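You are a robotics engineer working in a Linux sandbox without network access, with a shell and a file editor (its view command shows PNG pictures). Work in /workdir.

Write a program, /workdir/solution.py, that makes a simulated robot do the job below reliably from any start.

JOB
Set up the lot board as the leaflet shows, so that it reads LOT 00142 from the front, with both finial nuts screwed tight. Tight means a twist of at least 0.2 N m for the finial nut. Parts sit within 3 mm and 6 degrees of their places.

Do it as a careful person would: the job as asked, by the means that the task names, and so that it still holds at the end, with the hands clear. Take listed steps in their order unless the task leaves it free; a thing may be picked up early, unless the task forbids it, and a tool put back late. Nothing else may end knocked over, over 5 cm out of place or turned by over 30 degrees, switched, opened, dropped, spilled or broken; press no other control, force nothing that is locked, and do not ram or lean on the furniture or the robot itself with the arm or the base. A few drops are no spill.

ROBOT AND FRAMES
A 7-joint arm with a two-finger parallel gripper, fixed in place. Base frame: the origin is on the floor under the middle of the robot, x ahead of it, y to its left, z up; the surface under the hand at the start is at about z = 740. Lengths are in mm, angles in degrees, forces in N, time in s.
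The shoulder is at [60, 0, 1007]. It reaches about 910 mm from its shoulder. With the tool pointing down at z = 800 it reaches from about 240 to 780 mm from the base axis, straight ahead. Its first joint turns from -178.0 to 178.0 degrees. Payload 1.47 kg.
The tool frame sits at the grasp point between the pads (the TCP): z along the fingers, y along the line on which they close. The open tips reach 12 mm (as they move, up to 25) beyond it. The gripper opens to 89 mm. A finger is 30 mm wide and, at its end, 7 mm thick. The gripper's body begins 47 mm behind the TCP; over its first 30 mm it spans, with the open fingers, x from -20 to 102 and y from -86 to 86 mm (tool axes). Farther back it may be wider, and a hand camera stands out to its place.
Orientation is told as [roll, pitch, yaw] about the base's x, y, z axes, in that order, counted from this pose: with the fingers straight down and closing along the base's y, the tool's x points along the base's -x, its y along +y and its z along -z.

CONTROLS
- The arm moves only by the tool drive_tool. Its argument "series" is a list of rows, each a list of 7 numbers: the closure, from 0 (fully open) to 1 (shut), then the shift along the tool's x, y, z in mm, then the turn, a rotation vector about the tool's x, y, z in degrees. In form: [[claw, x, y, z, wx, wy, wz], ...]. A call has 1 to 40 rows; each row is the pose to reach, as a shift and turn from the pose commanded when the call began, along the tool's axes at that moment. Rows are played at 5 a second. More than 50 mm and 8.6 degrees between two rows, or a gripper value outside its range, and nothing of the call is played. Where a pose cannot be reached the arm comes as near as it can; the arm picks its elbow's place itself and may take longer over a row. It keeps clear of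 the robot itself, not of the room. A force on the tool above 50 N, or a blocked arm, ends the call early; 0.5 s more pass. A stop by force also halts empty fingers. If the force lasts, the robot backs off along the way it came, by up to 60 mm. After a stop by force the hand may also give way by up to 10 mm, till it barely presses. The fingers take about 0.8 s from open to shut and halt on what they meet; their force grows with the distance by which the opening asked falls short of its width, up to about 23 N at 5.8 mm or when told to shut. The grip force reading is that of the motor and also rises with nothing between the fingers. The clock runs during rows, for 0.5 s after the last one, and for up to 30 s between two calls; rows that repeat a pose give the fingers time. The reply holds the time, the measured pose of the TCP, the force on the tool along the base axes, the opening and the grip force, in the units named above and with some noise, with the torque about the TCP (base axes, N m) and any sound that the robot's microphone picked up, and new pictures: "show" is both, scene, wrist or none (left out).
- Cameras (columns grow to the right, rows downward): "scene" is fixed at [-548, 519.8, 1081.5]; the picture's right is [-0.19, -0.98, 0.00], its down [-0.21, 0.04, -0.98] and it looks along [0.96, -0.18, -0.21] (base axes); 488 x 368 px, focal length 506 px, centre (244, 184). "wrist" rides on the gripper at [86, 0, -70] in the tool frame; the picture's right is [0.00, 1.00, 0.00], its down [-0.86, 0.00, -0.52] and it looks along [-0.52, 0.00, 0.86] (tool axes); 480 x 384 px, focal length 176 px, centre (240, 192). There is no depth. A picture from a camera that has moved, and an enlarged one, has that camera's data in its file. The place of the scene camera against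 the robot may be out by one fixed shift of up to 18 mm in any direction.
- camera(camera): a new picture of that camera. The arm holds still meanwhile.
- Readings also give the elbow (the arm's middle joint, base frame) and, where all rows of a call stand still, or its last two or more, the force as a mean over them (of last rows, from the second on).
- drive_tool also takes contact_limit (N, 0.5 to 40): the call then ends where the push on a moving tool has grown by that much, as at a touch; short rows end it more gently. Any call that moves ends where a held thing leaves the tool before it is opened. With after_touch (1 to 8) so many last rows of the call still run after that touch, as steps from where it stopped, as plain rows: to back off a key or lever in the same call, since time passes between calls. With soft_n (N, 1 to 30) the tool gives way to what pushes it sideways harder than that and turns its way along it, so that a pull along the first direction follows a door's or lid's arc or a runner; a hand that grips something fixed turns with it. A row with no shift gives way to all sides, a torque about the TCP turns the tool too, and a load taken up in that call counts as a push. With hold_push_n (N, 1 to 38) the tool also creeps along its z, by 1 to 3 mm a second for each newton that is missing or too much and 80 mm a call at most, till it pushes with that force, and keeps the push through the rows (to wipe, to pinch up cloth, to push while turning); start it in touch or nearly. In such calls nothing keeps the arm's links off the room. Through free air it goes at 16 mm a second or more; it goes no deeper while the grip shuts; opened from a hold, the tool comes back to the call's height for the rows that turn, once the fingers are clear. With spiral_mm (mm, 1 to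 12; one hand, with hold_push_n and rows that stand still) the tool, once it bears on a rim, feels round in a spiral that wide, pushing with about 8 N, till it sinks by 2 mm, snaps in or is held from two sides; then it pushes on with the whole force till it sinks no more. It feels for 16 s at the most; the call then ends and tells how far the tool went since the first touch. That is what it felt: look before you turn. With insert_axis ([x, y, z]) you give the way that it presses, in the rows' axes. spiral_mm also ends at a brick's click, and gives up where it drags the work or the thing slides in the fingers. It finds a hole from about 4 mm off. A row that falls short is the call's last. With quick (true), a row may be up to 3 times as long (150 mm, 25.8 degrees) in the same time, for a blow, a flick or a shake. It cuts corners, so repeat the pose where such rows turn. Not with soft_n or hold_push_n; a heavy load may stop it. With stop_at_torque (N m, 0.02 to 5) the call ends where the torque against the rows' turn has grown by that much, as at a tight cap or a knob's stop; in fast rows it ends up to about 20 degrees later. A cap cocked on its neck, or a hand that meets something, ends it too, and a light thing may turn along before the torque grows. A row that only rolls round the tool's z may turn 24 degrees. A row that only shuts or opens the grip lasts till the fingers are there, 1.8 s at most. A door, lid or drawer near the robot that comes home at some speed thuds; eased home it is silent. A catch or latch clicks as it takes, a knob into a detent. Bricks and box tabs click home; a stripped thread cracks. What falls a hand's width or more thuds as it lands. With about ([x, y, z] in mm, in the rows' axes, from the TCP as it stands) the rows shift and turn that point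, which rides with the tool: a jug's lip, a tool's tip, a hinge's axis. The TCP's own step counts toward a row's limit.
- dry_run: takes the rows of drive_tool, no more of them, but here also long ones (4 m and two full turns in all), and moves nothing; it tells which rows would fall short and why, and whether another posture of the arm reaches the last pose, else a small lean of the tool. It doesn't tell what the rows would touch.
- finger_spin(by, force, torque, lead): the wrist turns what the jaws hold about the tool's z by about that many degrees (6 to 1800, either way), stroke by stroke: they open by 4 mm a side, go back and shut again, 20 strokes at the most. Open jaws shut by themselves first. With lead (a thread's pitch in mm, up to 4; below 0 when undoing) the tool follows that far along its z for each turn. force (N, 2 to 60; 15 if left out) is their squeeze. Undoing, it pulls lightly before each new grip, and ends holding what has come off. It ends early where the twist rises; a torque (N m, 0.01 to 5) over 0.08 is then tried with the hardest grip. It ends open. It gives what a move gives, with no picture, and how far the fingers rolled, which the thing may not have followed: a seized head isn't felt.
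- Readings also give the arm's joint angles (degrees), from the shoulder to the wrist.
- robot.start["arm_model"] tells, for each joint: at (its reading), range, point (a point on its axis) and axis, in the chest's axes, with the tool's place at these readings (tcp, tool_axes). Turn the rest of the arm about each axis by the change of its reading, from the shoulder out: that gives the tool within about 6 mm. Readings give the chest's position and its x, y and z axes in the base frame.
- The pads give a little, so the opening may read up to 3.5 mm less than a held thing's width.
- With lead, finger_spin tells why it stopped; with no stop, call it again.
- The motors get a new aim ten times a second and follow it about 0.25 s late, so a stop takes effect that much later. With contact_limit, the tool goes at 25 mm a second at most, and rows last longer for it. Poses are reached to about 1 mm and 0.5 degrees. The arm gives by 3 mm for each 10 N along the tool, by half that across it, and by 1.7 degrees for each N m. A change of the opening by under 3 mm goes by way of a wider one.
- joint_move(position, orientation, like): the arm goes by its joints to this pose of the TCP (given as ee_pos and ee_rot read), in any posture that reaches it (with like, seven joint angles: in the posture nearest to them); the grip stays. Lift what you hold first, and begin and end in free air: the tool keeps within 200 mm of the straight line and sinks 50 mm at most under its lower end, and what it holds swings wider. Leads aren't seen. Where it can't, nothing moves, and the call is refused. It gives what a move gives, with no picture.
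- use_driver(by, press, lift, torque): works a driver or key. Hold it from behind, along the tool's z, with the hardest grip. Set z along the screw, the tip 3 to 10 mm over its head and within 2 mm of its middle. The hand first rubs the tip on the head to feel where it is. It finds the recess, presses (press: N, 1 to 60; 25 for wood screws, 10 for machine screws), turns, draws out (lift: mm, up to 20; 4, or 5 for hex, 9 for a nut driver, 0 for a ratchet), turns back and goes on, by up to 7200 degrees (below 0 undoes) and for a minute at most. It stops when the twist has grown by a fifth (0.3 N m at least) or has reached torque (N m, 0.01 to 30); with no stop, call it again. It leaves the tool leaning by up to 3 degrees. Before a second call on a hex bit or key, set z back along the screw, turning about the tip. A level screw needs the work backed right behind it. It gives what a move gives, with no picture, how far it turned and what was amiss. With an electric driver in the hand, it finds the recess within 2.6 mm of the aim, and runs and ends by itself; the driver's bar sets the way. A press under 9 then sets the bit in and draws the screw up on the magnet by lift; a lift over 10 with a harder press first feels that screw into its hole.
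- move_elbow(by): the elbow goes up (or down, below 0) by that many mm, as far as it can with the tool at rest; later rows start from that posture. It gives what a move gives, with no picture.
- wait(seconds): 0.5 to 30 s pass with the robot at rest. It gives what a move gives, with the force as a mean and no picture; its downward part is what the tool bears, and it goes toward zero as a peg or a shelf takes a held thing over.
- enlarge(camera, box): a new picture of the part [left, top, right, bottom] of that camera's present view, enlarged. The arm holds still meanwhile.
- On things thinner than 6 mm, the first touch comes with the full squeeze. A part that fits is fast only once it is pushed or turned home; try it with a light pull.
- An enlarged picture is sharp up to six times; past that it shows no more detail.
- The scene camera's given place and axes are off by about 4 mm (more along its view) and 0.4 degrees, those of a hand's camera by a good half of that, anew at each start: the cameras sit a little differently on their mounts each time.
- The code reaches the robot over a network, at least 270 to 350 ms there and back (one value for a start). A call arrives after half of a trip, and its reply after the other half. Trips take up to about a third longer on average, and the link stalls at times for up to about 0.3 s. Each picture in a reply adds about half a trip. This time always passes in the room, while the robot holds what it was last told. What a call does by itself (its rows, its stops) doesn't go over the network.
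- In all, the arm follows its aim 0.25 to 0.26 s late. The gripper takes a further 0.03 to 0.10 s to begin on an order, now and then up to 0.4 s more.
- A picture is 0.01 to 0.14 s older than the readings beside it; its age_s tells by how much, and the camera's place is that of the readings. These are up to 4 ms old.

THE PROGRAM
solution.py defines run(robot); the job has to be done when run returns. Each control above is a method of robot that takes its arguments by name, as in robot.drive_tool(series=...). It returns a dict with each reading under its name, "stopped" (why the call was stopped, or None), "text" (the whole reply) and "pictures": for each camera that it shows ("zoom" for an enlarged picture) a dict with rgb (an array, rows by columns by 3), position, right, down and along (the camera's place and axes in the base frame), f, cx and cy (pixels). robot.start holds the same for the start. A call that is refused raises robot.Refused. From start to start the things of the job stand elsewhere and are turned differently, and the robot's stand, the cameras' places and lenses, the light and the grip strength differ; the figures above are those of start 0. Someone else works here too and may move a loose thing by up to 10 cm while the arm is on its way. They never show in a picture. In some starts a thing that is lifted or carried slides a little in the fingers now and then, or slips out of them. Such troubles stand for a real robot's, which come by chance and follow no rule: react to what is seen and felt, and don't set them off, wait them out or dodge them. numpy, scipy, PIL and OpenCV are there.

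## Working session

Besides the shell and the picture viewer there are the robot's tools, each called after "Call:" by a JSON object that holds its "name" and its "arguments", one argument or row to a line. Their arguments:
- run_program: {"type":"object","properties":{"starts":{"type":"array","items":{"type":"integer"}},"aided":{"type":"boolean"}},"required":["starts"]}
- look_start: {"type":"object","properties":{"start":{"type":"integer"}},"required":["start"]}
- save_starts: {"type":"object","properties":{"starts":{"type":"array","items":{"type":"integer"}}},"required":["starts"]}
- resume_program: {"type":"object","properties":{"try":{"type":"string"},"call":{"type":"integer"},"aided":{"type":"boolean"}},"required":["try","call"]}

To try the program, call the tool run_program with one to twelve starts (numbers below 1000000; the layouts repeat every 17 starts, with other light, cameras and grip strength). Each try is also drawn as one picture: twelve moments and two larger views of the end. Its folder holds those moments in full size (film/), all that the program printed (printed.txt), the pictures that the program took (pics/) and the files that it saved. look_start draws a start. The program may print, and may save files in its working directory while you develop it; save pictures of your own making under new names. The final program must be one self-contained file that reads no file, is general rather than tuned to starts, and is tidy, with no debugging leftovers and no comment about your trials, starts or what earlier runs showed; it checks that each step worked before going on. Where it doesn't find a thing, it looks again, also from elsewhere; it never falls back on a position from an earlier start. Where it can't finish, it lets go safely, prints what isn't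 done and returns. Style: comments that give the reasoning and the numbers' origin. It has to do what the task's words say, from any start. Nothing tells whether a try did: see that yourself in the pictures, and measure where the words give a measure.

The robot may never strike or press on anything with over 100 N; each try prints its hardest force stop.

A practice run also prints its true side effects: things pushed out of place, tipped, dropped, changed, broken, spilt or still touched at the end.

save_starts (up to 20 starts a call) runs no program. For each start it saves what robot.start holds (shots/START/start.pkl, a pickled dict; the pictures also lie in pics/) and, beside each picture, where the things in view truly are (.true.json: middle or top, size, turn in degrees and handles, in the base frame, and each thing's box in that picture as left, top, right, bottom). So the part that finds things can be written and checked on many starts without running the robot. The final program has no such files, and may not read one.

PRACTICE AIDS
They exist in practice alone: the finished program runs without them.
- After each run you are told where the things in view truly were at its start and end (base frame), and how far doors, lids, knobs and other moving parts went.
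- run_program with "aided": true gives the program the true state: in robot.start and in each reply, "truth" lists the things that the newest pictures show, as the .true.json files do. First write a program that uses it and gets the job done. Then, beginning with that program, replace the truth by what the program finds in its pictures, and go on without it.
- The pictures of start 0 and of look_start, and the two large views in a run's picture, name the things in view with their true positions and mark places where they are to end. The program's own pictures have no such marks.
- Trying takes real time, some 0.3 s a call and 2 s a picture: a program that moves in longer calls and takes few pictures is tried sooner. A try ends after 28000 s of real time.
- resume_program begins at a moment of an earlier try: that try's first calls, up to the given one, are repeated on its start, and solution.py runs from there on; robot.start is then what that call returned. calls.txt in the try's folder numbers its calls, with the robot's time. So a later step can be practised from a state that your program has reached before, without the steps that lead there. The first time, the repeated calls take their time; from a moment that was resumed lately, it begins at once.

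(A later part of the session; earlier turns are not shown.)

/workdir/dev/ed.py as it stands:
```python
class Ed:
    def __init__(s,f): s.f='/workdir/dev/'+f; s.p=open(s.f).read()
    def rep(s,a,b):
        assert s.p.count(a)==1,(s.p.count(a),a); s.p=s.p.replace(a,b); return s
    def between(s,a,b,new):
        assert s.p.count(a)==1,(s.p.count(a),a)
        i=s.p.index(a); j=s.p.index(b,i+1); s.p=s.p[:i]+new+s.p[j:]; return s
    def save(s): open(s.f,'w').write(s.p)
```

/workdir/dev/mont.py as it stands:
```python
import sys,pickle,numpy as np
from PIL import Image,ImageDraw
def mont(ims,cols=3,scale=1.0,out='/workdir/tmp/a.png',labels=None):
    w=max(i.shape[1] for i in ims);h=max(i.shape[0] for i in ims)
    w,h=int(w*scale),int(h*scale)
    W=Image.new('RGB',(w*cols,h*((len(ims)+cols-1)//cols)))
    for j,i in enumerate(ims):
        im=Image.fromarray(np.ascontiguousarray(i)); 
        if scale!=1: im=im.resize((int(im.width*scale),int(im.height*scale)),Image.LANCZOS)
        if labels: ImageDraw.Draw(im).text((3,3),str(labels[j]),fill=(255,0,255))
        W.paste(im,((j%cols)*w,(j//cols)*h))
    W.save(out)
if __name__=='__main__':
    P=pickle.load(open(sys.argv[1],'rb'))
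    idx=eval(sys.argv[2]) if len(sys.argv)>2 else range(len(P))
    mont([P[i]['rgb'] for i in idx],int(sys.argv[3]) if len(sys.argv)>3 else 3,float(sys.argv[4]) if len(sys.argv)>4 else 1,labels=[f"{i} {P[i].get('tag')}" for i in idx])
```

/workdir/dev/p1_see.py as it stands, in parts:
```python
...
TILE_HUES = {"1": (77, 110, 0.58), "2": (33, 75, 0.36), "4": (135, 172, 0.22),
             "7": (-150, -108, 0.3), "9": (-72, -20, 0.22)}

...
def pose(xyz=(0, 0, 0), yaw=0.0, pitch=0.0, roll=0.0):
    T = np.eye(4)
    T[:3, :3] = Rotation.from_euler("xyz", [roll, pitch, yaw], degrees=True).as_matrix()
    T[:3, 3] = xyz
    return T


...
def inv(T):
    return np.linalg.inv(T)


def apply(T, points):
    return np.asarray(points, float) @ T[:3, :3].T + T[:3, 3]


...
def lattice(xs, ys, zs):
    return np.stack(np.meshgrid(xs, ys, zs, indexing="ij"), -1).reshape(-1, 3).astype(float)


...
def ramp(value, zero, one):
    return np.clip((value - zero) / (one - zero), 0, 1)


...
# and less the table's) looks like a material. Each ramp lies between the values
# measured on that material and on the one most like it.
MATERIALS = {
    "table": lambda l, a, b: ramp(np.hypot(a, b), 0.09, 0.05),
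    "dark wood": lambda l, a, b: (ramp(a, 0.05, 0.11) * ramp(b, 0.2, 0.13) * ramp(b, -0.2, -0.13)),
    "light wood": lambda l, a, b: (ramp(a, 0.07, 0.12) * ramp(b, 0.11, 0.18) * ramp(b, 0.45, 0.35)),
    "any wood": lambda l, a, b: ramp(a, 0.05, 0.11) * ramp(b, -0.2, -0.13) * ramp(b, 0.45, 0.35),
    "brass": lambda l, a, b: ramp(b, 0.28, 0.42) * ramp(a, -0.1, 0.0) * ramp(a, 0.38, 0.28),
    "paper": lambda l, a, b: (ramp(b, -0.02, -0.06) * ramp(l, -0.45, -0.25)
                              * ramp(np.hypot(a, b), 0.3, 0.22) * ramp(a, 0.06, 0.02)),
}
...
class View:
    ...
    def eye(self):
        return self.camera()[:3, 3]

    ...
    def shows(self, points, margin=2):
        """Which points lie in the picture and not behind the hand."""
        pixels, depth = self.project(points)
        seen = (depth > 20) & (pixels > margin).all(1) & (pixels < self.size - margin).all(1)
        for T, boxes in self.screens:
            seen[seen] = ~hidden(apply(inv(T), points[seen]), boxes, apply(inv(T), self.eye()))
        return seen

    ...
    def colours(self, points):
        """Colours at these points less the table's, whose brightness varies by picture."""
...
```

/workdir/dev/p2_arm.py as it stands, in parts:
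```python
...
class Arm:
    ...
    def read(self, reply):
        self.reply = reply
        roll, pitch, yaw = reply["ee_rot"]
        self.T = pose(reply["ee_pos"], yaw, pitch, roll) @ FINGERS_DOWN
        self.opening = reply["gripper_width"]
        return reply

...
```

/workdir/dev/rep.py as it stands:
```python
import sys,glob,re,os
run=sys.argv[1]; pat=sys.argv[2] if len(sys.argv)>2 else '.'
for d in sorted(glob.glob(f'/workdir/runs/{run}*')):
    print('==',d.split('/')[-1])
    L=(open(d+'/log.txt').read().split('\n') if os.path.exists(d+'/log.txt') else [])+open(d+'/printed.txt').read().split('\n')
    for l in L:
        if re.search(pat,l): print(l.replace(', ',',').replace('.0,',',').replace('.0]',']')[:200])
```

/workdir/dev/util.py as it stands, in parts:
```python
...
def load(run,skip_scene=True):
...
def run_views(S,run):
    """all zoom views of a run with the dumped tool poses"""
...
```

```bash
cd /workdir/dev && cat > t31.py <<'EOF'
import sys,glob,re,types,pickle
import numpy as np
from util import *
S=types.ModuleType('S'); S.note=lambda *a:None; exec(open('p1_see.py').read(),S.__dict__)
rows=[]
for run in sorted(glob.glob('/workdir/runs/0*_start*')):
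    n=int(run.split('/')[-1][:3])
    if n not in (33,34,38,39,44,48): continue
    s=int(run.split('start')[1])
    V=run_views(S,run.split('/')[-1])
    log=open(run+'/log.txt').read()
    ms=re.findall(r'\n holder \[([^\]]*)\] ([\d.]+) (\[.*\])',log)
    done=set()
    for p,sup,tiles in ms:
        p=np.array(eval(p)); T=S.pose(p[:3],p[3]); tiles=eval(tiles)
        key=(round(p[0]/30),round(p[1]/30))
        if key in done: continue
        done.add(key)
        for v in V:
            loc=S.apply(S.inv(T),v.eye())
            if v.e['load'] is None and abs(loc[0])<45 and 85<abs(loc[1])<135 and abs(v.eye()[2]-1043)<5 and v.shows(S.apply(T,[(0,0,78)])).all():
                for d,x in tiles:
                    for dz in (0,10):
                        top=S.apply(T,S.lattice(x+np.arange(-17,18,2),[0],[76.5-dz]))
                        if v.shows(top).all(): rows.append((s,d,dz,*np.median(v.colours(top),0),*v.optics.tint))
                break
pickle.dump(rows,open('/workdir/tmp/tops2.pkl','wb'))
for d in '012479':
  for dz in (0,10):
    R=np.array([r[3:6] for r in rows if r[1]==d and r[2]==dz]); 
    R=np.c_[R,np.hypot(R[:,1],R[:,2]),np.degrees(np.arctan2(R[:,2],R[:,1]))]
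    print(d,dz,len(R),np.percentile(R,[0,3,50,97,100],axis=0).round(2).T.tolist())
print([ (r[0],r[1],r[2],np.round(r[3:6],2).tolist()) for r in rows if r[0]==145 and r[1] in '07'])
EOF
python3 t31.py
```

```text
0 0 117 [[-0.11, -0.07, 0.36, 0.42, 0.43], [-0.22, -0.08, -0.07, 0.01, 0.02], [-0.18, -0.12, -0.1, 0.01, 0.03], [0.0, 0.01, 0.12, 0.15, 0.25], [-161.14, -145.16, -123.52, 43.06, 124.81]]
0 10 121 [[-0.26, -0.18, 0.13, 0.36, 0.4], [-0.16, -0.07, -0.06, 0.01, 0.02], [-0.11, -0.1, -0.07, 0.01, 0.03], [0.0, 0.01, 0.1, 0.12, 0.2], [-162.04, -147.82, -125.78, 43.44, 66.63]]
1 0 65 [[-0.44, -0.15, -0.03, 0.05, 0.06], [0.0, 0.01, 0.09, 0.09, 0.11], [0.0, 0.02, 0.9, 0.98, 1.06], [0.01, 0.02, 0.9, 0.98, 1.06], [17.01, 56.23, 84.58, 85.37, 89.77]]
1 10 66 [[-0.53, -0.51, -0.27, -0.12, -0.06], [0.0, 0.01, 0.1, 0.14, 0.14], [-0.0, 0.01, 1.09, 1.18, 1.22], [0.01, 0.01, 1.09, 1.19, 1.22], [-43.32, 40.93, 84.3, 85.57, 85.67]]
2 0 62 [[-0.46, -0.24, -0.14, -0.02, -0.01], [0.23, 0.36, 0.39, 0.41, 0.41], [0.42, 0.43, 0.51, 0.54, 0.61], [0.56, 0.57, 0.65, 0.68, 0.73], [48.67, 49.18, 52.7, 55.0, 65.88]]
2 10 65 [[-0.64, -0.6, -0.36, -0.2, -0.17], [0.36, 0.4, 0.42, 0.43, 0.44], [0.5, 0.53, 0.66, 0.73, 0.74], [0.63, 0.67, 0.78, 0.84, 0.85], [51.62, 52.29, 57.66, 60.57, 61.84]]
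4 0 64 [[-0.25, -0.2, -0.17, -0.13, -0.13], [-0.57, -0.56, -0.54, -0.49, -0.49], [0.21, 0.23, 0.26, 0.28, 0.28], [0.53, 0.55, 0.6, 0.63, 0.63], [152.81, 153.07, 154.56, 155.66, 156.35]]
4 10 64 [[-0.69, -0.64, -0.42, -0.25, -0.23], [-0.59, -0.57, -0.5, -0.43, -0.38], [0.26, 0.28, 0.3, 0.32, 0.33], [0.46, 0.53, 0.58, 0.66, 0.67], [144.6, 146.15, 149.35, 151.45, 152.25]]
7 0 63 [[-0.14, -0.1, 0.01, 0.07, 0.26], [-0.38, -0.38, -0.36, -0.33, -0.25], [-0.44, -0.44, -0.42, -0.41, -0.22], [0.33, 0.53, 0.56, 0.57, 0.58], [-137.97, -131.78, -130.59, -129.45, -128.93]]
7 10 65 [[-0.51, -0.46, -0.27, -0.04, 0.18], [-0.39, -0.38, -0.32, -0.26, -0.19], [-0.44, -0.44, -0.4, -0.34, -0.1], [0.21, 0.43, 0.52, 0.58, 0.59], [-151.21, -131.51, -129.47, -127.49, -126.72]]
9 0 63 [[0.02, 0.04, 0.13, 0.24, 0.25], [0.14, 0.29, 0.31, 0.32, 0.32], [-0.28, -0.27, -0.27, -0.25, -0.25], [0.3, 0.38, 0.41, 0.41, 0.42], [-61.66, -43.29, -40.98, -38.18, -37.93]]
9 10 66 [[-0.36, -0.32, 0.0, 0.18, 0.18], [0.21, 0.3, 0.32, 0.34, 0.34], [-0.28, -0.27, -0.25, -0.17, -0.16], [0.34, 0.35, 0.41, 0.42, 0.42], [-51.5, -41.18, -37.52, -27.42, -26.39]]
[(145, '0', 0, [0.3499999940395355, -0.2199999988079071, -0.11999999731779099]), (145, '0', 10, [0.3100000023841858, -0.1599999964237213, -0.10999999940395355]), (145, '7', 0, [0.03999999910593033, -0.33000001311302185, -0.4099999964237213]), (145, '7', 10, [-0.1599999964237213, -0.3400000035762787, -0.4000000059604645]), (145, '7', 0, [0.25999999046325684, -0.25, -0.2199999988079071]), (145, '7', 10, [0.18000000715255737, -0.1899999976158142, -0.10000000149011612])]
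```

```bash
cd /workdir/dev && python3 - <<'EOF'
from ed import Ed
e=Ed('p1_see.py')
e.rep('''"7": (-150, -108, 0.3), "9"''','''"7": (-150, -108, 0.4), "9"''')
e.rep('''# measured on that material and on the one most like it.
''','''# measured on that material and on the one most like it. White that is over-exposed loses the
# camera's colour cast, so the brighter it is, the further it may lie from the table's colour.
''')
e.rep('''* ramp(np.hypot(a, b), 0.3, 0.22) * ramp(a, 0.06, 0.02)),''','''* ramp(np.hypot(a, b) - np.maximum(l, 0) / 2, 0.3, 0.22) * ramp(a, 0.06, 0.02)),''')
e.save()
EOF
cd ..; python3 dev/rep.py 048_start151 'DROP|TROUBLE|examine|patches|measure|face|tip|loose' | cut -c1-170 | head -90; tail -25 runs/048_start151/printed.txt | cut -c1-400
```

```text
== 048_start151
  measure tile 0 [727.2,-1.69,746,-37.59] 1.0 1.0 [-0.98,0.5,-0] true None
STOP stopped in row 20: the held thing left the tool; the commanded pose is now the measured one [424,364,969.9,-36.1] 0.0 115.5
DROP 115.5 [424,364,969.9,-36.1]
TROUBLE the tile 0 slipped out of the fingers [424,364,969.9,-36.1] 115.5
  measure tile 0 [399.99,354.75,764,-35.96] 0.84 0.19 [0.62,-0.33,0] true None
  measure tile 0 [440.55,325.63,764,-35.96] 0.85 0.02 [0.55,-0.09,0] true None
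  patches [340,358,3992] [379,420,664] [623,324,548]
  loose [350.03,436.93,802.19] [-0,0,1] 0.36 0.7
  loose [348.8,441.76,791.37] [0.01,0.01,1] 0.3 0.84
  loose [345.91,441.2,775.23] [-0,0.01,1] 0.3 0.93
  loose [347.59,442.38,781.49] [0.03,0,1] 0.29 0.88
  loose [367.28,377.34,741.15] [-0.13,0.99,0.05] 0.24 0.0
  loose [367.08,376.78,741.48] [0.1,0.99,-0] 0.23 0.24
  loose [364.97,377.96,742.39] [0.01,1,0.04] 0.22 0.26
  loose [365.06,377.95,742.89] [-0.04,1,-0.03] 0.22 0.2
  loose [365.81,377.67,740.96] [0.12,0.99,-0.11] 0.2 0.0
  loose [386.47,344.46,790.31] [0.02,0,1] 0.57 0.63
  examine tile 0 [386.47,344.46,790.31] [0.02,0,1] true None
  face [0.39,0.46]
  tip 293.45 40.0 leans [0.81,0.81] lying 0.0 roll -8.04 3.09 end [141.89,388.19,819.25,-105] 326.16 [0.03]
TROUBLE the tile 0 wasn't between the fingers [379.3,334.9,833.1,-125.4] 171.6
  measure tile 0 [399.84,355.14,764,-35.96] 0.84 0.73 [0.28,-0.11,0] true None
  face [-0.07,0.11,0.4,0.37]
  measure tile 0 [400.28,355.46,764,144.04] 0.84 0.0 [-0.17,-0.52,-0] true None
TROUBLE the tile 0 isn't where it was [350.9,390.8,949.9,144.16] 191.7
  measure tile 0 [395.78,358.45,764,-35.96] 0.84 0.04 [-4.96,0.19,0] true None
  loose [391.25,406.78,762.26] [-0.97,0.22,-0.14] 0.42 0.81
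  loose [390.58,405.27,771.55] [0.79,0.36,0.5] 0.39 0.0
  loose [389.77,405.71,771.61] [0.82,0.36,0.46] 0.39 0.0
  loose [390.94,405.85,767.02] [-0.84,-0.36,0.41] 0.38 0.04
  loose [389.26,404.79,762.1] [-0.98,-0.17,0.07] 0.29 0.79
  loose [465.96,352.34,800.51] [0.01,-0.02,1] 0.2 0.8
  loose [470.44,350.4,789.23] [0.02,-0.02,1] 0.12 0.62
  loose [464.63,355.68,781.17] [0.01,-0,1] 0.07 0.58
  loose [466.31,349.96,778.96] [-0,-0,1] 0.07 0.5
  patches [330,370,2512] [621,326,860] [380,414,664]
  loose [375.41,417.63,775.48] [-0.2,-0.33,-0.92] 0.43 0.2
  loose [370.73,419.95,802.76] [-0.03,0.03,1] 0.37 0.62
  loose [374.93,419.44,779.68] [0.15,-0.39,0.91] 0.36 0.15
  loose [376.16,422.71,775.63] [-0.25,0.44,0.86] 0.36 0.22
  loose [376.53,422.73,775.45] [-0.24,0.44,0.86] 0.35 0.22
  loose [376.43,422.2,776.32] [-0.24,0.44,0.86] 0.33 0.22
  loose [373.37,414.56,785.62] [-0.01,0.01,1] 0.27 0.51
  loose [370.27,413.68,785.44] [0.01,-0.01,1] 0.25 0.01
  loose [373.11,413.2,765.56] [-0.02,0.02,1] 0.22 0.78
  loose [686.98,291.36,785.69] [-0.06,0.01,1] 0.39 0.8
  loose [689.25,296.63,797.14] [-0,0.03,1] 0.38 0.92
  loose [617.35,323.85,802.2] [-0.67,0.74,0] 0.22 0.31
  loose [615.18,327.03,802.71] [-0.14,0.99,-0.08] 0.22 0.29
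  loose [617.38,323.78,802.18] [-0.67,0.74,0] 0.21 0.31
  loose [614.41,321.2,806.47] [0.44,0.9,-0] 0.2 0.57
  loose [616.08,322.66,803.59] [0.01,1,0] 0.18 0.23
  loose [684.16,296.66,776.04] [0.01,-0.07,1] 0.15 1.0
  loose [687.26,291.09,780.56] [-0.06,-0.07,1] 0.08 1.0
  loose [369.94,409.71,776.09] [0.01,-0.01,1] 0.43 0.32
  loose [379.32,408.75,787.94] [-0.81,0.07,0.58] 0.35 0.28
  loose [379.3,408.76,787.95] [0.81,-0.07,0.58] 0.34 0.28
  loose [379.5,408.52,788.06] [0.81,-0.07,0.59] 0.33 0.28
  loose [379.33,408.94,787.78] [-0.81,0.07,0.58] 0.33 0.28
  loose [379.43,408.64,788.11] [-0.81,0.07,0.59] 0.33 0.28
  loose [363.91,416.84,788.66] [-0.05,-0.01,1] 0.32 0.29
  loose [374.87,405.41,780.68] [0,-0,1] 0.3 0.32
  loose [407.88,402.13,797.91] [0.01,-0.03,1] 0.29 0.37
  patches [401,420,624]
  loose [391.05,410.81,783.66] [0.01,-0.01,1] 0.47 0.61
  loose [392.12,407.07,775.59] [0,-0.02,1] 0.46 0.61
  loose [390.47,413.55,789.08] [0,-0.01,1] 0.41 0.57
  loose [386.02,403.88,786.29] [-0.75,0.09,0.65] 0.32 0.07
  loose [385.92,403.95,786.52] [-0.75,0.09,0.65] 0.31 0.08
  loose [397.63,412.51,800.3] [0,-0,1] 0.31 0.47
  loose [385.93,403.96,786.49] [0.75,-0.09,0.65] 0.31 0.08
  loose [385.99,404.03,786.61] [-0.75,0.09,0.65] 0.3 0.09
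  loose [386.01,403.94,786.61] [-0.76,0.09,0.65] 0.3 0.08
  patches [602,355,1436] [382,391,584]
  loose [663.14,334.18,800.28] [-0.05,0.02,1] 0.45 0.95
  loose [598.44,349.78,810.33] [-0.8,-0.6,-0] 0.37 0.66
  loose [598.49,349.7,810.33] [0.8,0.6,0] 0.37 0.66
  loose [598.56,349.58,810.33] [0.8,0.6,-0] 0.35 0.66
  loose [598.53,349.65,810.32] [-0.8,0.6,-0] 0.34 0.66
  loose [667.2,321.21,785.45] [-0.02,0.12,0.99] 0.29 0.97
  loose [671.96,321,782.79] [-0,0.01,1] 0.23 0.99
  loose [601.37,349.54,806.09] [0.73,0.69,0.04] 0.2 0.51
  loose [663.27,327.6,786.66] [0.04,-0.05,1] 0.0 1.0
  loose [391.9,407.9,770.09] [-0.91,0.3,0.29] 0.47 0.93
  loose [391.58,407.89,771.19] [0.91,-0.3,0.29] 0.45 0.93
  loose [393.88,405.46,767.79] [0.93,0.35,-0.09] 0.43 0.68
  loose [392.05,407.41,771.99] [-0.92,0.3,0.24] 0.42 0.87
  loose [393.74,405.72,765.62] [-0.93,0.36,0.1] 0.4 0.67
  loose [441.11,386.07,799.42] [0.04,0.04,1] 0.21 0.99
Trying again: the tile 0 slipped out of the fingers.
Trying again: the tile 0 wasn't between the fingers.
Trying again: the tile 0 isn't where it was.
Trying again: the tile 0 was in the fingers' way.
Trying again: the tile 0 was in the fingers' way.
Stopped: the tile 0 has fallen where it can't be gripped. Not done: tile 0 in slot 1, tile 0 in slot 2, tile 1 in slot 3, tile 4 in slot 4, tile 2 in slot 5, reading the number, the header bar, the left finial nut, the right finial nut.
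```

```bash
cd /workdir && grep -n -B12 -A3 -m1 SHORT runs/048_start143/log.txt | cut -c1-250; grep -A14 -m1 SHORT runs/048_start143/log.txt | cut -c1-250 | grep -E 'joint|ee_|short|reach'; cat dev/e8.py
```

```text
1-survey 3 frame [332.72, 439.3, 740.0, -58.25] bar [206.6, 400.55, 740.0, 133.16] nuts [-1.95, 462.54, 740.0, -0.0] [337.05, 219.54, 740.0, -0.0] leaflet [487.05, 450.54, 740.0, -42.0]
2-walls (np.float64(-135.0), 441)
3-holders ([490.0, 157.0, 740.0, 126.0], 4, [('0', -84), ('9', -28), ('2', 26), ('1', 87)]) ([65.0, 629.0, 740.0, 167.0], 3, [('7', -56), ('0', 1), ('4', 57)])
4-calibrate 0 [333.75, 439.32, 740.0, -58.13] 0.8 [0.4, 0.87, 7.56, 0.33, -0.07, -0.16] 0.66 8
5- holder [487.09, 160.85, 740.0, 125.73] 0.64 [('0', -84), ('9', -29), ('2', 28), ('1', 84)]
6-ink 0.27 False
7-  grip tile 0 52.5 -1.0 1.88 63.82 roll -114.71 -54.72
8-  measure tile 0 [536.71, 91.29, 746.0, -54.27] 1.0 1.0 [1.44, -0.33, 0.0] true None
9-  last look 1.0 [0.02, 0.92]
10-  gripped 5.9 [-0.37, -0.16, -0.4, 0.1, -0.1, -0.17] [0.3, -0.7, 0.0]
11:SHORT time_s: 114.5
12-ee_pos: [371.7, 452.7, 966.8]
13-ee_rot: [0.4, 0.3, -57.3]
14-wrist_force: [0.1, -0.2, 0.6]
ee_pos: [371.7, 452.7, 966.8]
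ee_rot: [0.4, 0.3, -57.3]
joint angles: [175.1, -54.8, -88.7, 94.3, -55.0, 88.1, -33.4]
out of reach, approached as far as the arm can: row 16 (row 16: joint 1 at its end (1 is at the shoulder); short by 23.0 mm and 0.0 degrees)
joints allow a turn about the tool's z of: [210.0, -140.0]
TROUBLE the arm fell short of a pose [371.7, 452.7, 966.8, -57.3] 114.5


def trial(robot):
    robot.start = {**robot.wait(seconds=0.5), "pictures": robot.camera(camera="wrist")["pictures"]}
    job = Job(robot)
    job.filled = {0, 1, 2}
    job.persist(job.survey)
    job.persist(job.calibrate)
    job.tile = missing(tile_part("4", raised(job.seat(3), 150)))
    job.tile.in_hand = np.eye(4)
    try:
        job.persist(job.set_tile, 3)
        print('done')
    except GiveUp as why:
        print('gave up', why)
    job.stand_clear()


run = logged(trial)
```

```bash
cd /workdir/dev && cat > t32.py <<'EOF'
import sys,glob,re,types,pickle
import numpy as np
from util import *
S=types.ModuleType('S'); S.note=lambda *a:None; exec(open('p1_see.py').read(),S.__dict__)
V=run_views(S,'048_start151')
for i,v in enumerate(V): print(i,v.tag,v.eye().round(),round(v.f))
EOF
python3 t32.py | sed -n 14,50p; cat mont.py
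```

```text
13 035_zoom [ 728.   -0. 1044.] 1055
14 043_zoom [651.  56. 903.] 537
15 053_zoom [ 401.  352. 1043.] 1038
16 056_zoom [ 440.  323. 1044.] 1055
17 058_zoom [ 409.  321. 1140.] 301
18 060_zoom [ 443.  312. 1044.] 625
19 063_zoom [ 365.  461. 1044.] 697
20 065_zoom [ 232.  362. 1044.] 709
21 068_zoom [ 307.  498. 1044.] 726
22 070_zoom [ 313.  329. 1045.] 649
23 072_zoom [ 447.  330. 1043.] 616
24 075_zoom [ 304.  228. 1042.] 964
25 077_zoom [ 364.  259. 1162.] 301
26 090_zoom [ 398.  354. 1045.] 1055
27 093_zoom [ 371.  249. 1044.] 1004
28 095_zoom [ 449.  489. 1043.] 1055
29 098_zoom [ 399.  358. 1044.] 1055
30 100_zoom [ 399.  357. 1044.] 1042
31 102_zoom [ 301.  410. 1045.] 616
32 104_zoom [ 364.  253. 1043.] 680
33 107_zoom [ 508.  342. 1044.] 718
34 109_zoom [ 399.  357. 1140.] 301
35 111_zoom [ 364.  267. 1043.] 696
36 114_zoom [ 349.  480. 1043.] 680
37 116_zoom [ 230.  419. 1045.] 630
38 118_zoom [ 581.  432. 1043.] 630
39 121_zoom [ 557.  240. 1044.] 664
40 123_zoom [ 691.  246. 1044.] 718
41 125_zoom [ 277.  457. 1045.] 625
42 128_zoom [ 355.  309. 1044.] 654
43 130_zoom [ 488.  412. 1043.] 726
44 132_zoom [ 271.  315. 1141.] 301
45 135_zoom [ 367.  527. 1044.] 664
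46 137_zoom [ 301.  373. 1044.] 616
47 139_zoom [ 509.  414. 1043.] 726
48 141_zoom [ 395.  495. 1141.] 301
49 144_zoom [ 557.  459. 1042.] 643
import sys,pickle,numpy as np
from PIL import Image,ImageDraw
def mont(ims,cols=3,scale=1.0,out='/workdir/tmp/a.png',labels=None):
    w=max(i.shape[1] for i in ims);h=max(i.shape[0] for i in ims)
    w,h=int(w*scale),int(h*scale)
    W=Image.new('RGB',(w*cols,h*((len(ims)+cols-1)//cols)))
    for j,i in enumerate(ims):
        im=Image.fromarray(np.ascontiguousarray(i)); 
        if scale!=1: im=im.resize((int(im.width*scale),int(im.height*scale)),Image.LANCZOS)
        if labels: ImageDraw.Draw(im).text((3,3),str(labels[j]),fill=(255,0,255))
        W.paste(im,((j%cols)*w,(j//cols)*h))
    W.save(out)
if __name__=='__main__':
    P=pickle.load(open(sys.argv[1],'rb'))
    idx=eval(sys.argv[2]) if len(sys.argv)>2 else range(len(P))
    mont([P[i]['rgb'] for i in idx],int(sys.argv[3]) if len(sys.argv)>3 else 3,float(sys.argv[4]) if len(sys.argv)>4 else 1,labels=[f"{i} {P[i].get('tag')}" for i in idx])
```

```bash
cd /workdir/dev && cat >> t32.py <<'EOF'
idx=[15,17,18,19,20,21,22,23,31,32,33,26]
mont([V[i].rgb for i in idx],4,0.9,labels=idx)
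EOF
python3 t32.py >/dev/null
```

```text
(no output)
```

View /workdir/tmp/a.png

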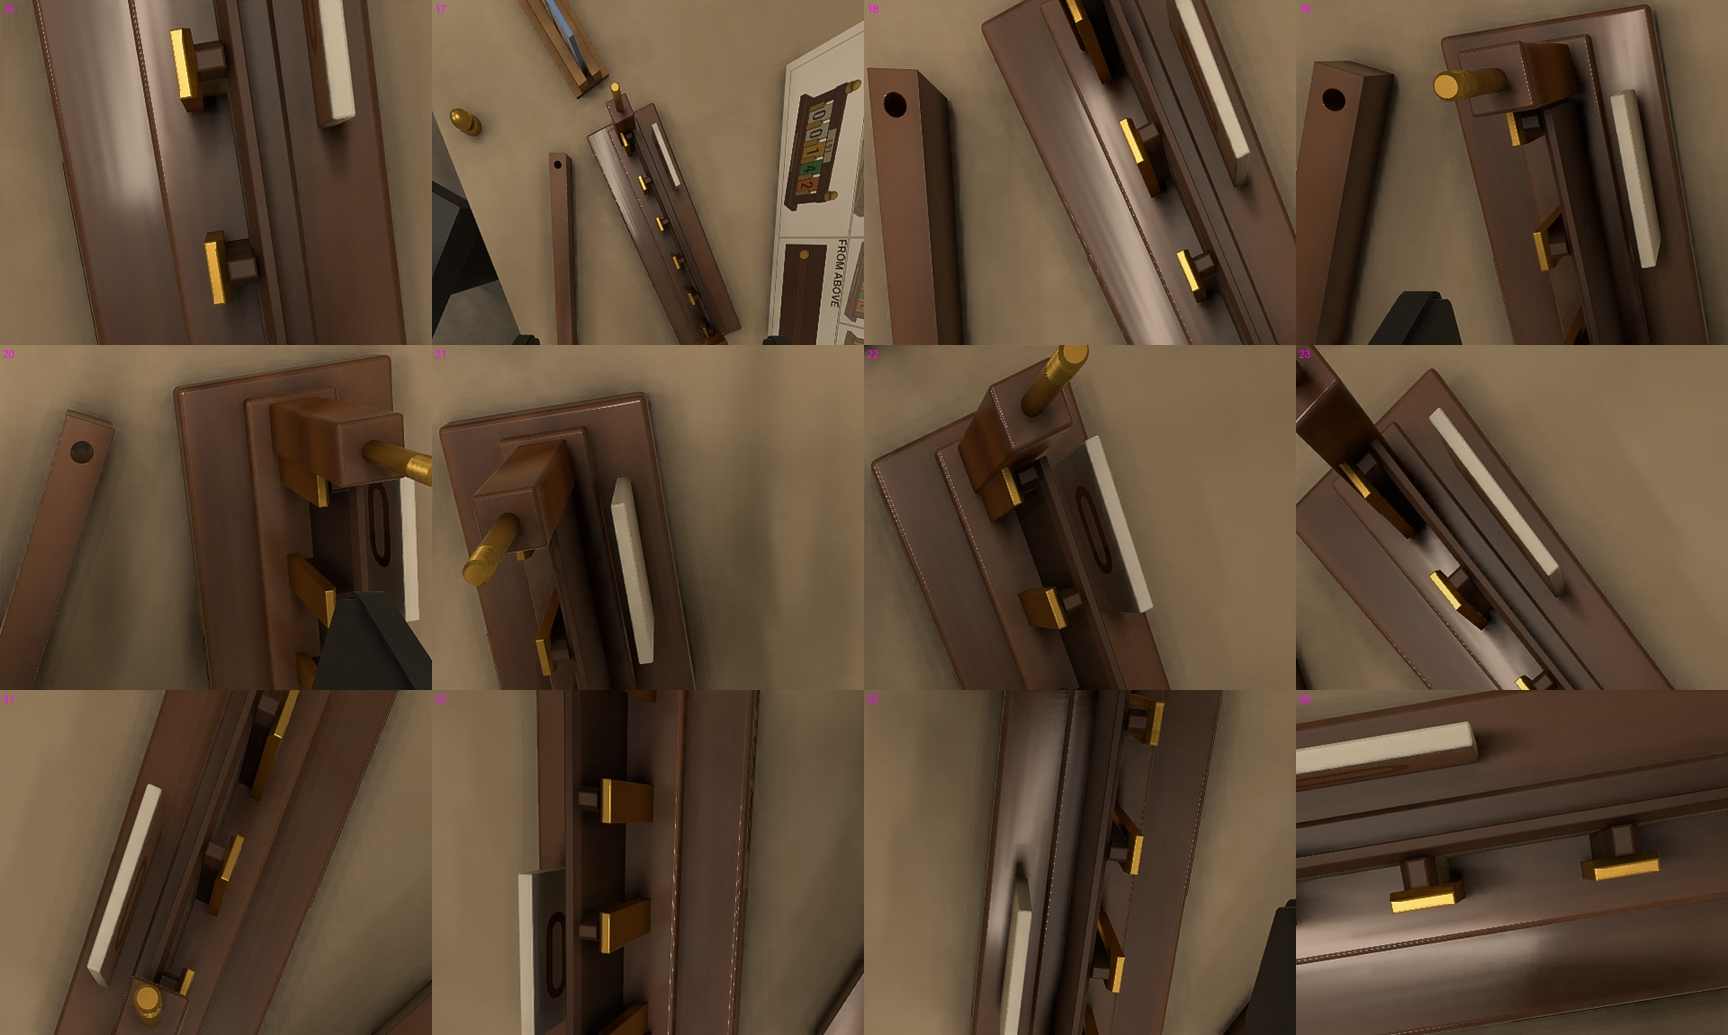

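```bash
cd /workdir/dev && cat > t33.py <<'EOF'
import sys,glob,re,types,pickle
import numpy as np
from util import *
S=types.ModuleType('S'); S.note=lambda *a:None; exec(open('p1_see.py').read(),S.__dict__)
V=run_views(S,'048_start151')
def rel(v):
    thin=v.colour[::4,::4].reshape(-1,3); t=np.linalg.norm(thin[:,1:]-v.optics.tint[1:],axis=1)<0.04
    level=np.median(thin[t,0]) if t.mean()>0.03 else v.optics.tint[0]
    return v.colour-[level,*v.optics.tint[1:]]
ims=[]
for i in [15,18,22,23,32,33]:
    c=rel(V[i]); l,a,b=np.moveaxis(c,2,0)
    m=S.MATERIALS['paper'](l,a,b)
    m2=m*S.ramp(a,0.0,-0.03)
    ims+= [V[i].rgb, np.uint8(np.dstack([m,m2,m2])*255)]
    print(i,np.percentile(a[m>0.5],[1,10,25,50,75,90,99]).round(3))
mont(ims,4,0.8)
EOF
python3 t33.py
```

```text
15 [-0.081 -0.057 -0.041 -0.01   0.011  0.025  0.039]
18 [-0.082 -0.061 -0.046 -0.013  0.008  0.023  0.038]
22 [-0.086 -0.081 -0.079 -0.076 -0.072 -0.039  0.03 ]
23 [-0.083 -0.077 -0.051 -0.019  0.014  0.026  0.035]
32 [-0.087 -0.081 -0.078 -0.072 -0.018  0.009  0.037]
33 [-0.083 -0.076 -0.033 -0.017 -0.004  0.016  0.036]
```

View /workdir/tmp/a.png

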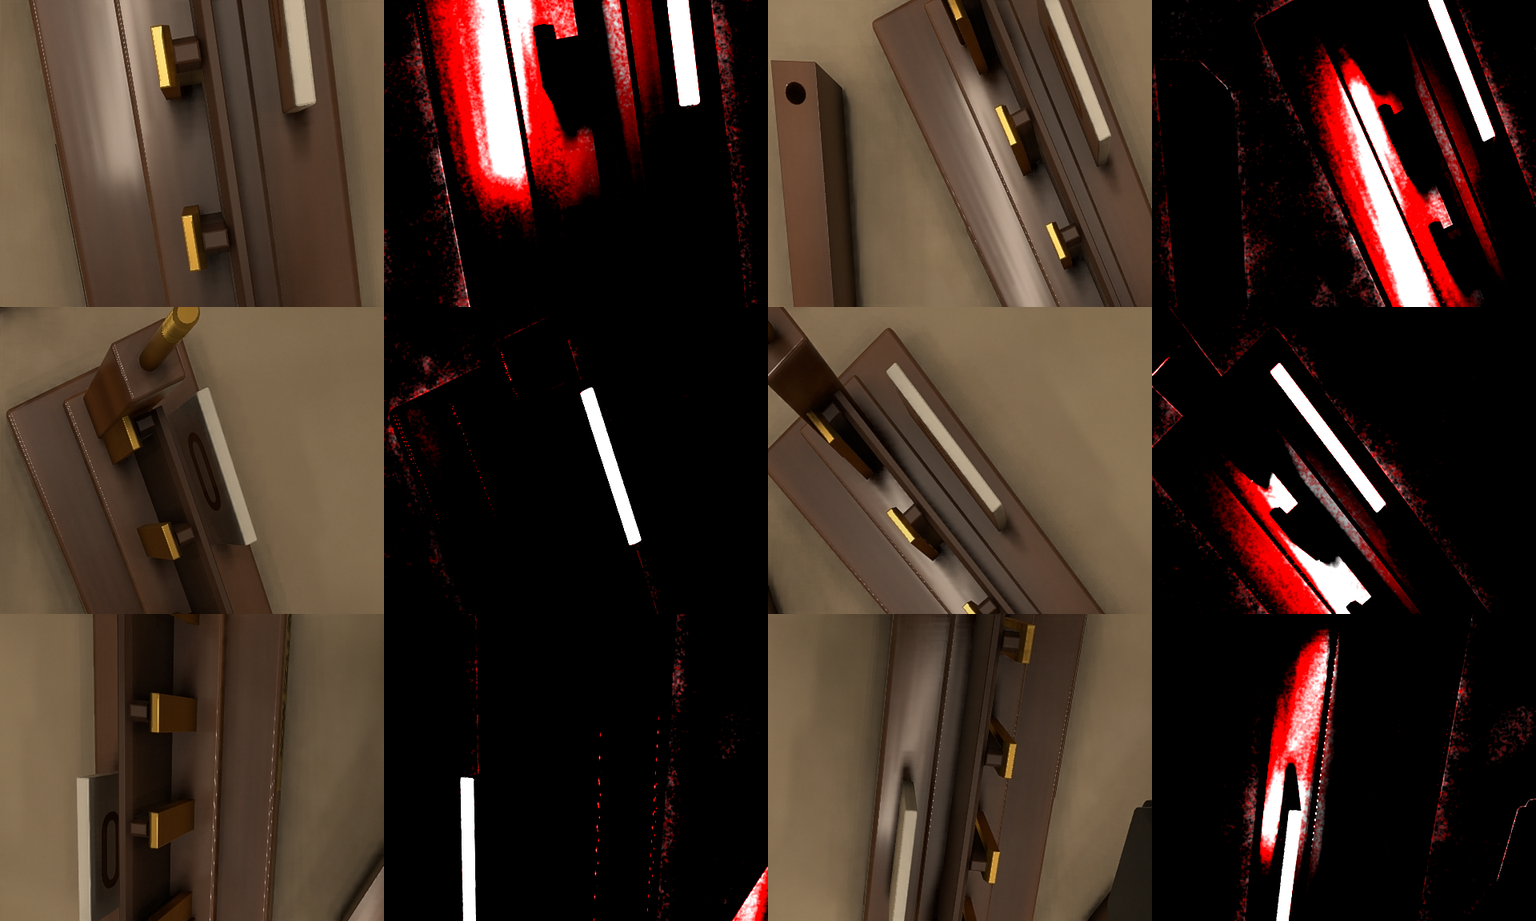

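```bash
cd /workdir/dev && cat > t33.py <<'EOF'
import sys,glob,re,types,pickle
import numpy as np
from util import *
S=types.ModuleType('S'); S.note=lambda *a:None; exec(open('p1_see.py').read(),S.__dict__)
V=run_views(S,'048_start151')
def rel(v):
    thin=v.colour[::4,::4].reshape(-1,3); t=np.linalg.norm(thin[:,1:]-v.optics.tint[1:],axis=1)<0.04
    level=np.median(thin[t,0]) if t.mean()>0.03 else v.optics.tint[0]
    return v.colour-[level,*v.optics.tint[1:]]
ims=[]
for i in [15,18,22,23,32,33]:
    c=rel(V[i]); l,a,b=np.moveaxis(c,2,0)
    m=S.MATERIALS['paper'](l,a,b)
    m2=m*S.ramp(a-0.35*b,0.0,-0.02)
    ims+= [V[i].rgb, np.uint8(np.dstack([m,m2,m2])*255)]
mont(ims,4,0.8)
c=rel(V[15]); print(c[100,130],c[150,140],c[60,370])
c=rel(V[23]); print(c[300,260],c[150,260])
R=np.array([r[2:5] for r in pickle.load(open('/workdir/tmp/tops.pkl','rb')) if r[1]=='0'])
print(np.percentile(np.degrees(np.arctan2(R[:,2],R[:,1])),[0,2,50,98,100]), np.percentile(R[:,1]-0.35*R[:,2],[0,2,50,98,100]))
R=np.array([r[3:6] for r in pickle.load(open('/workdir/tmp/tops2.pkl','rb')) if r[1]=='0' and r[5]<-0.04])
print(np.percentile(np.degrees(np.arctan2(R[:,2],R[:,1])),[0,2,50,98,100]), np.percentile(R[:,1]-0.35*R[:,2],[0,2,50,98,100]))
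EOF
python3 t33.py
```

```text
[ 0.32907677 -0.04226115 -0.14215189] [ 0.4112563  -0.04989865 -0.15312296] [ 0.5428071  -0.07775024 -0.12075478]
[-0.34345388 -0.01080087 -0.14765602] [-0.23778725 -0.0103083  -0.00710779]
[-147.66656494 -138.90900269 -124.03179169 -120.35407196 -119.56060028] [-0.17494661 -0.10866921 -0.03442468 -0.02436408 -0.02338614]
[-152.42388916 -135.91098022 -124.58972168 -118.41819    -116.65830994] [-0.18228206 -0.04567301 -0.03202852 -0.01439746 -0.00991483]
```

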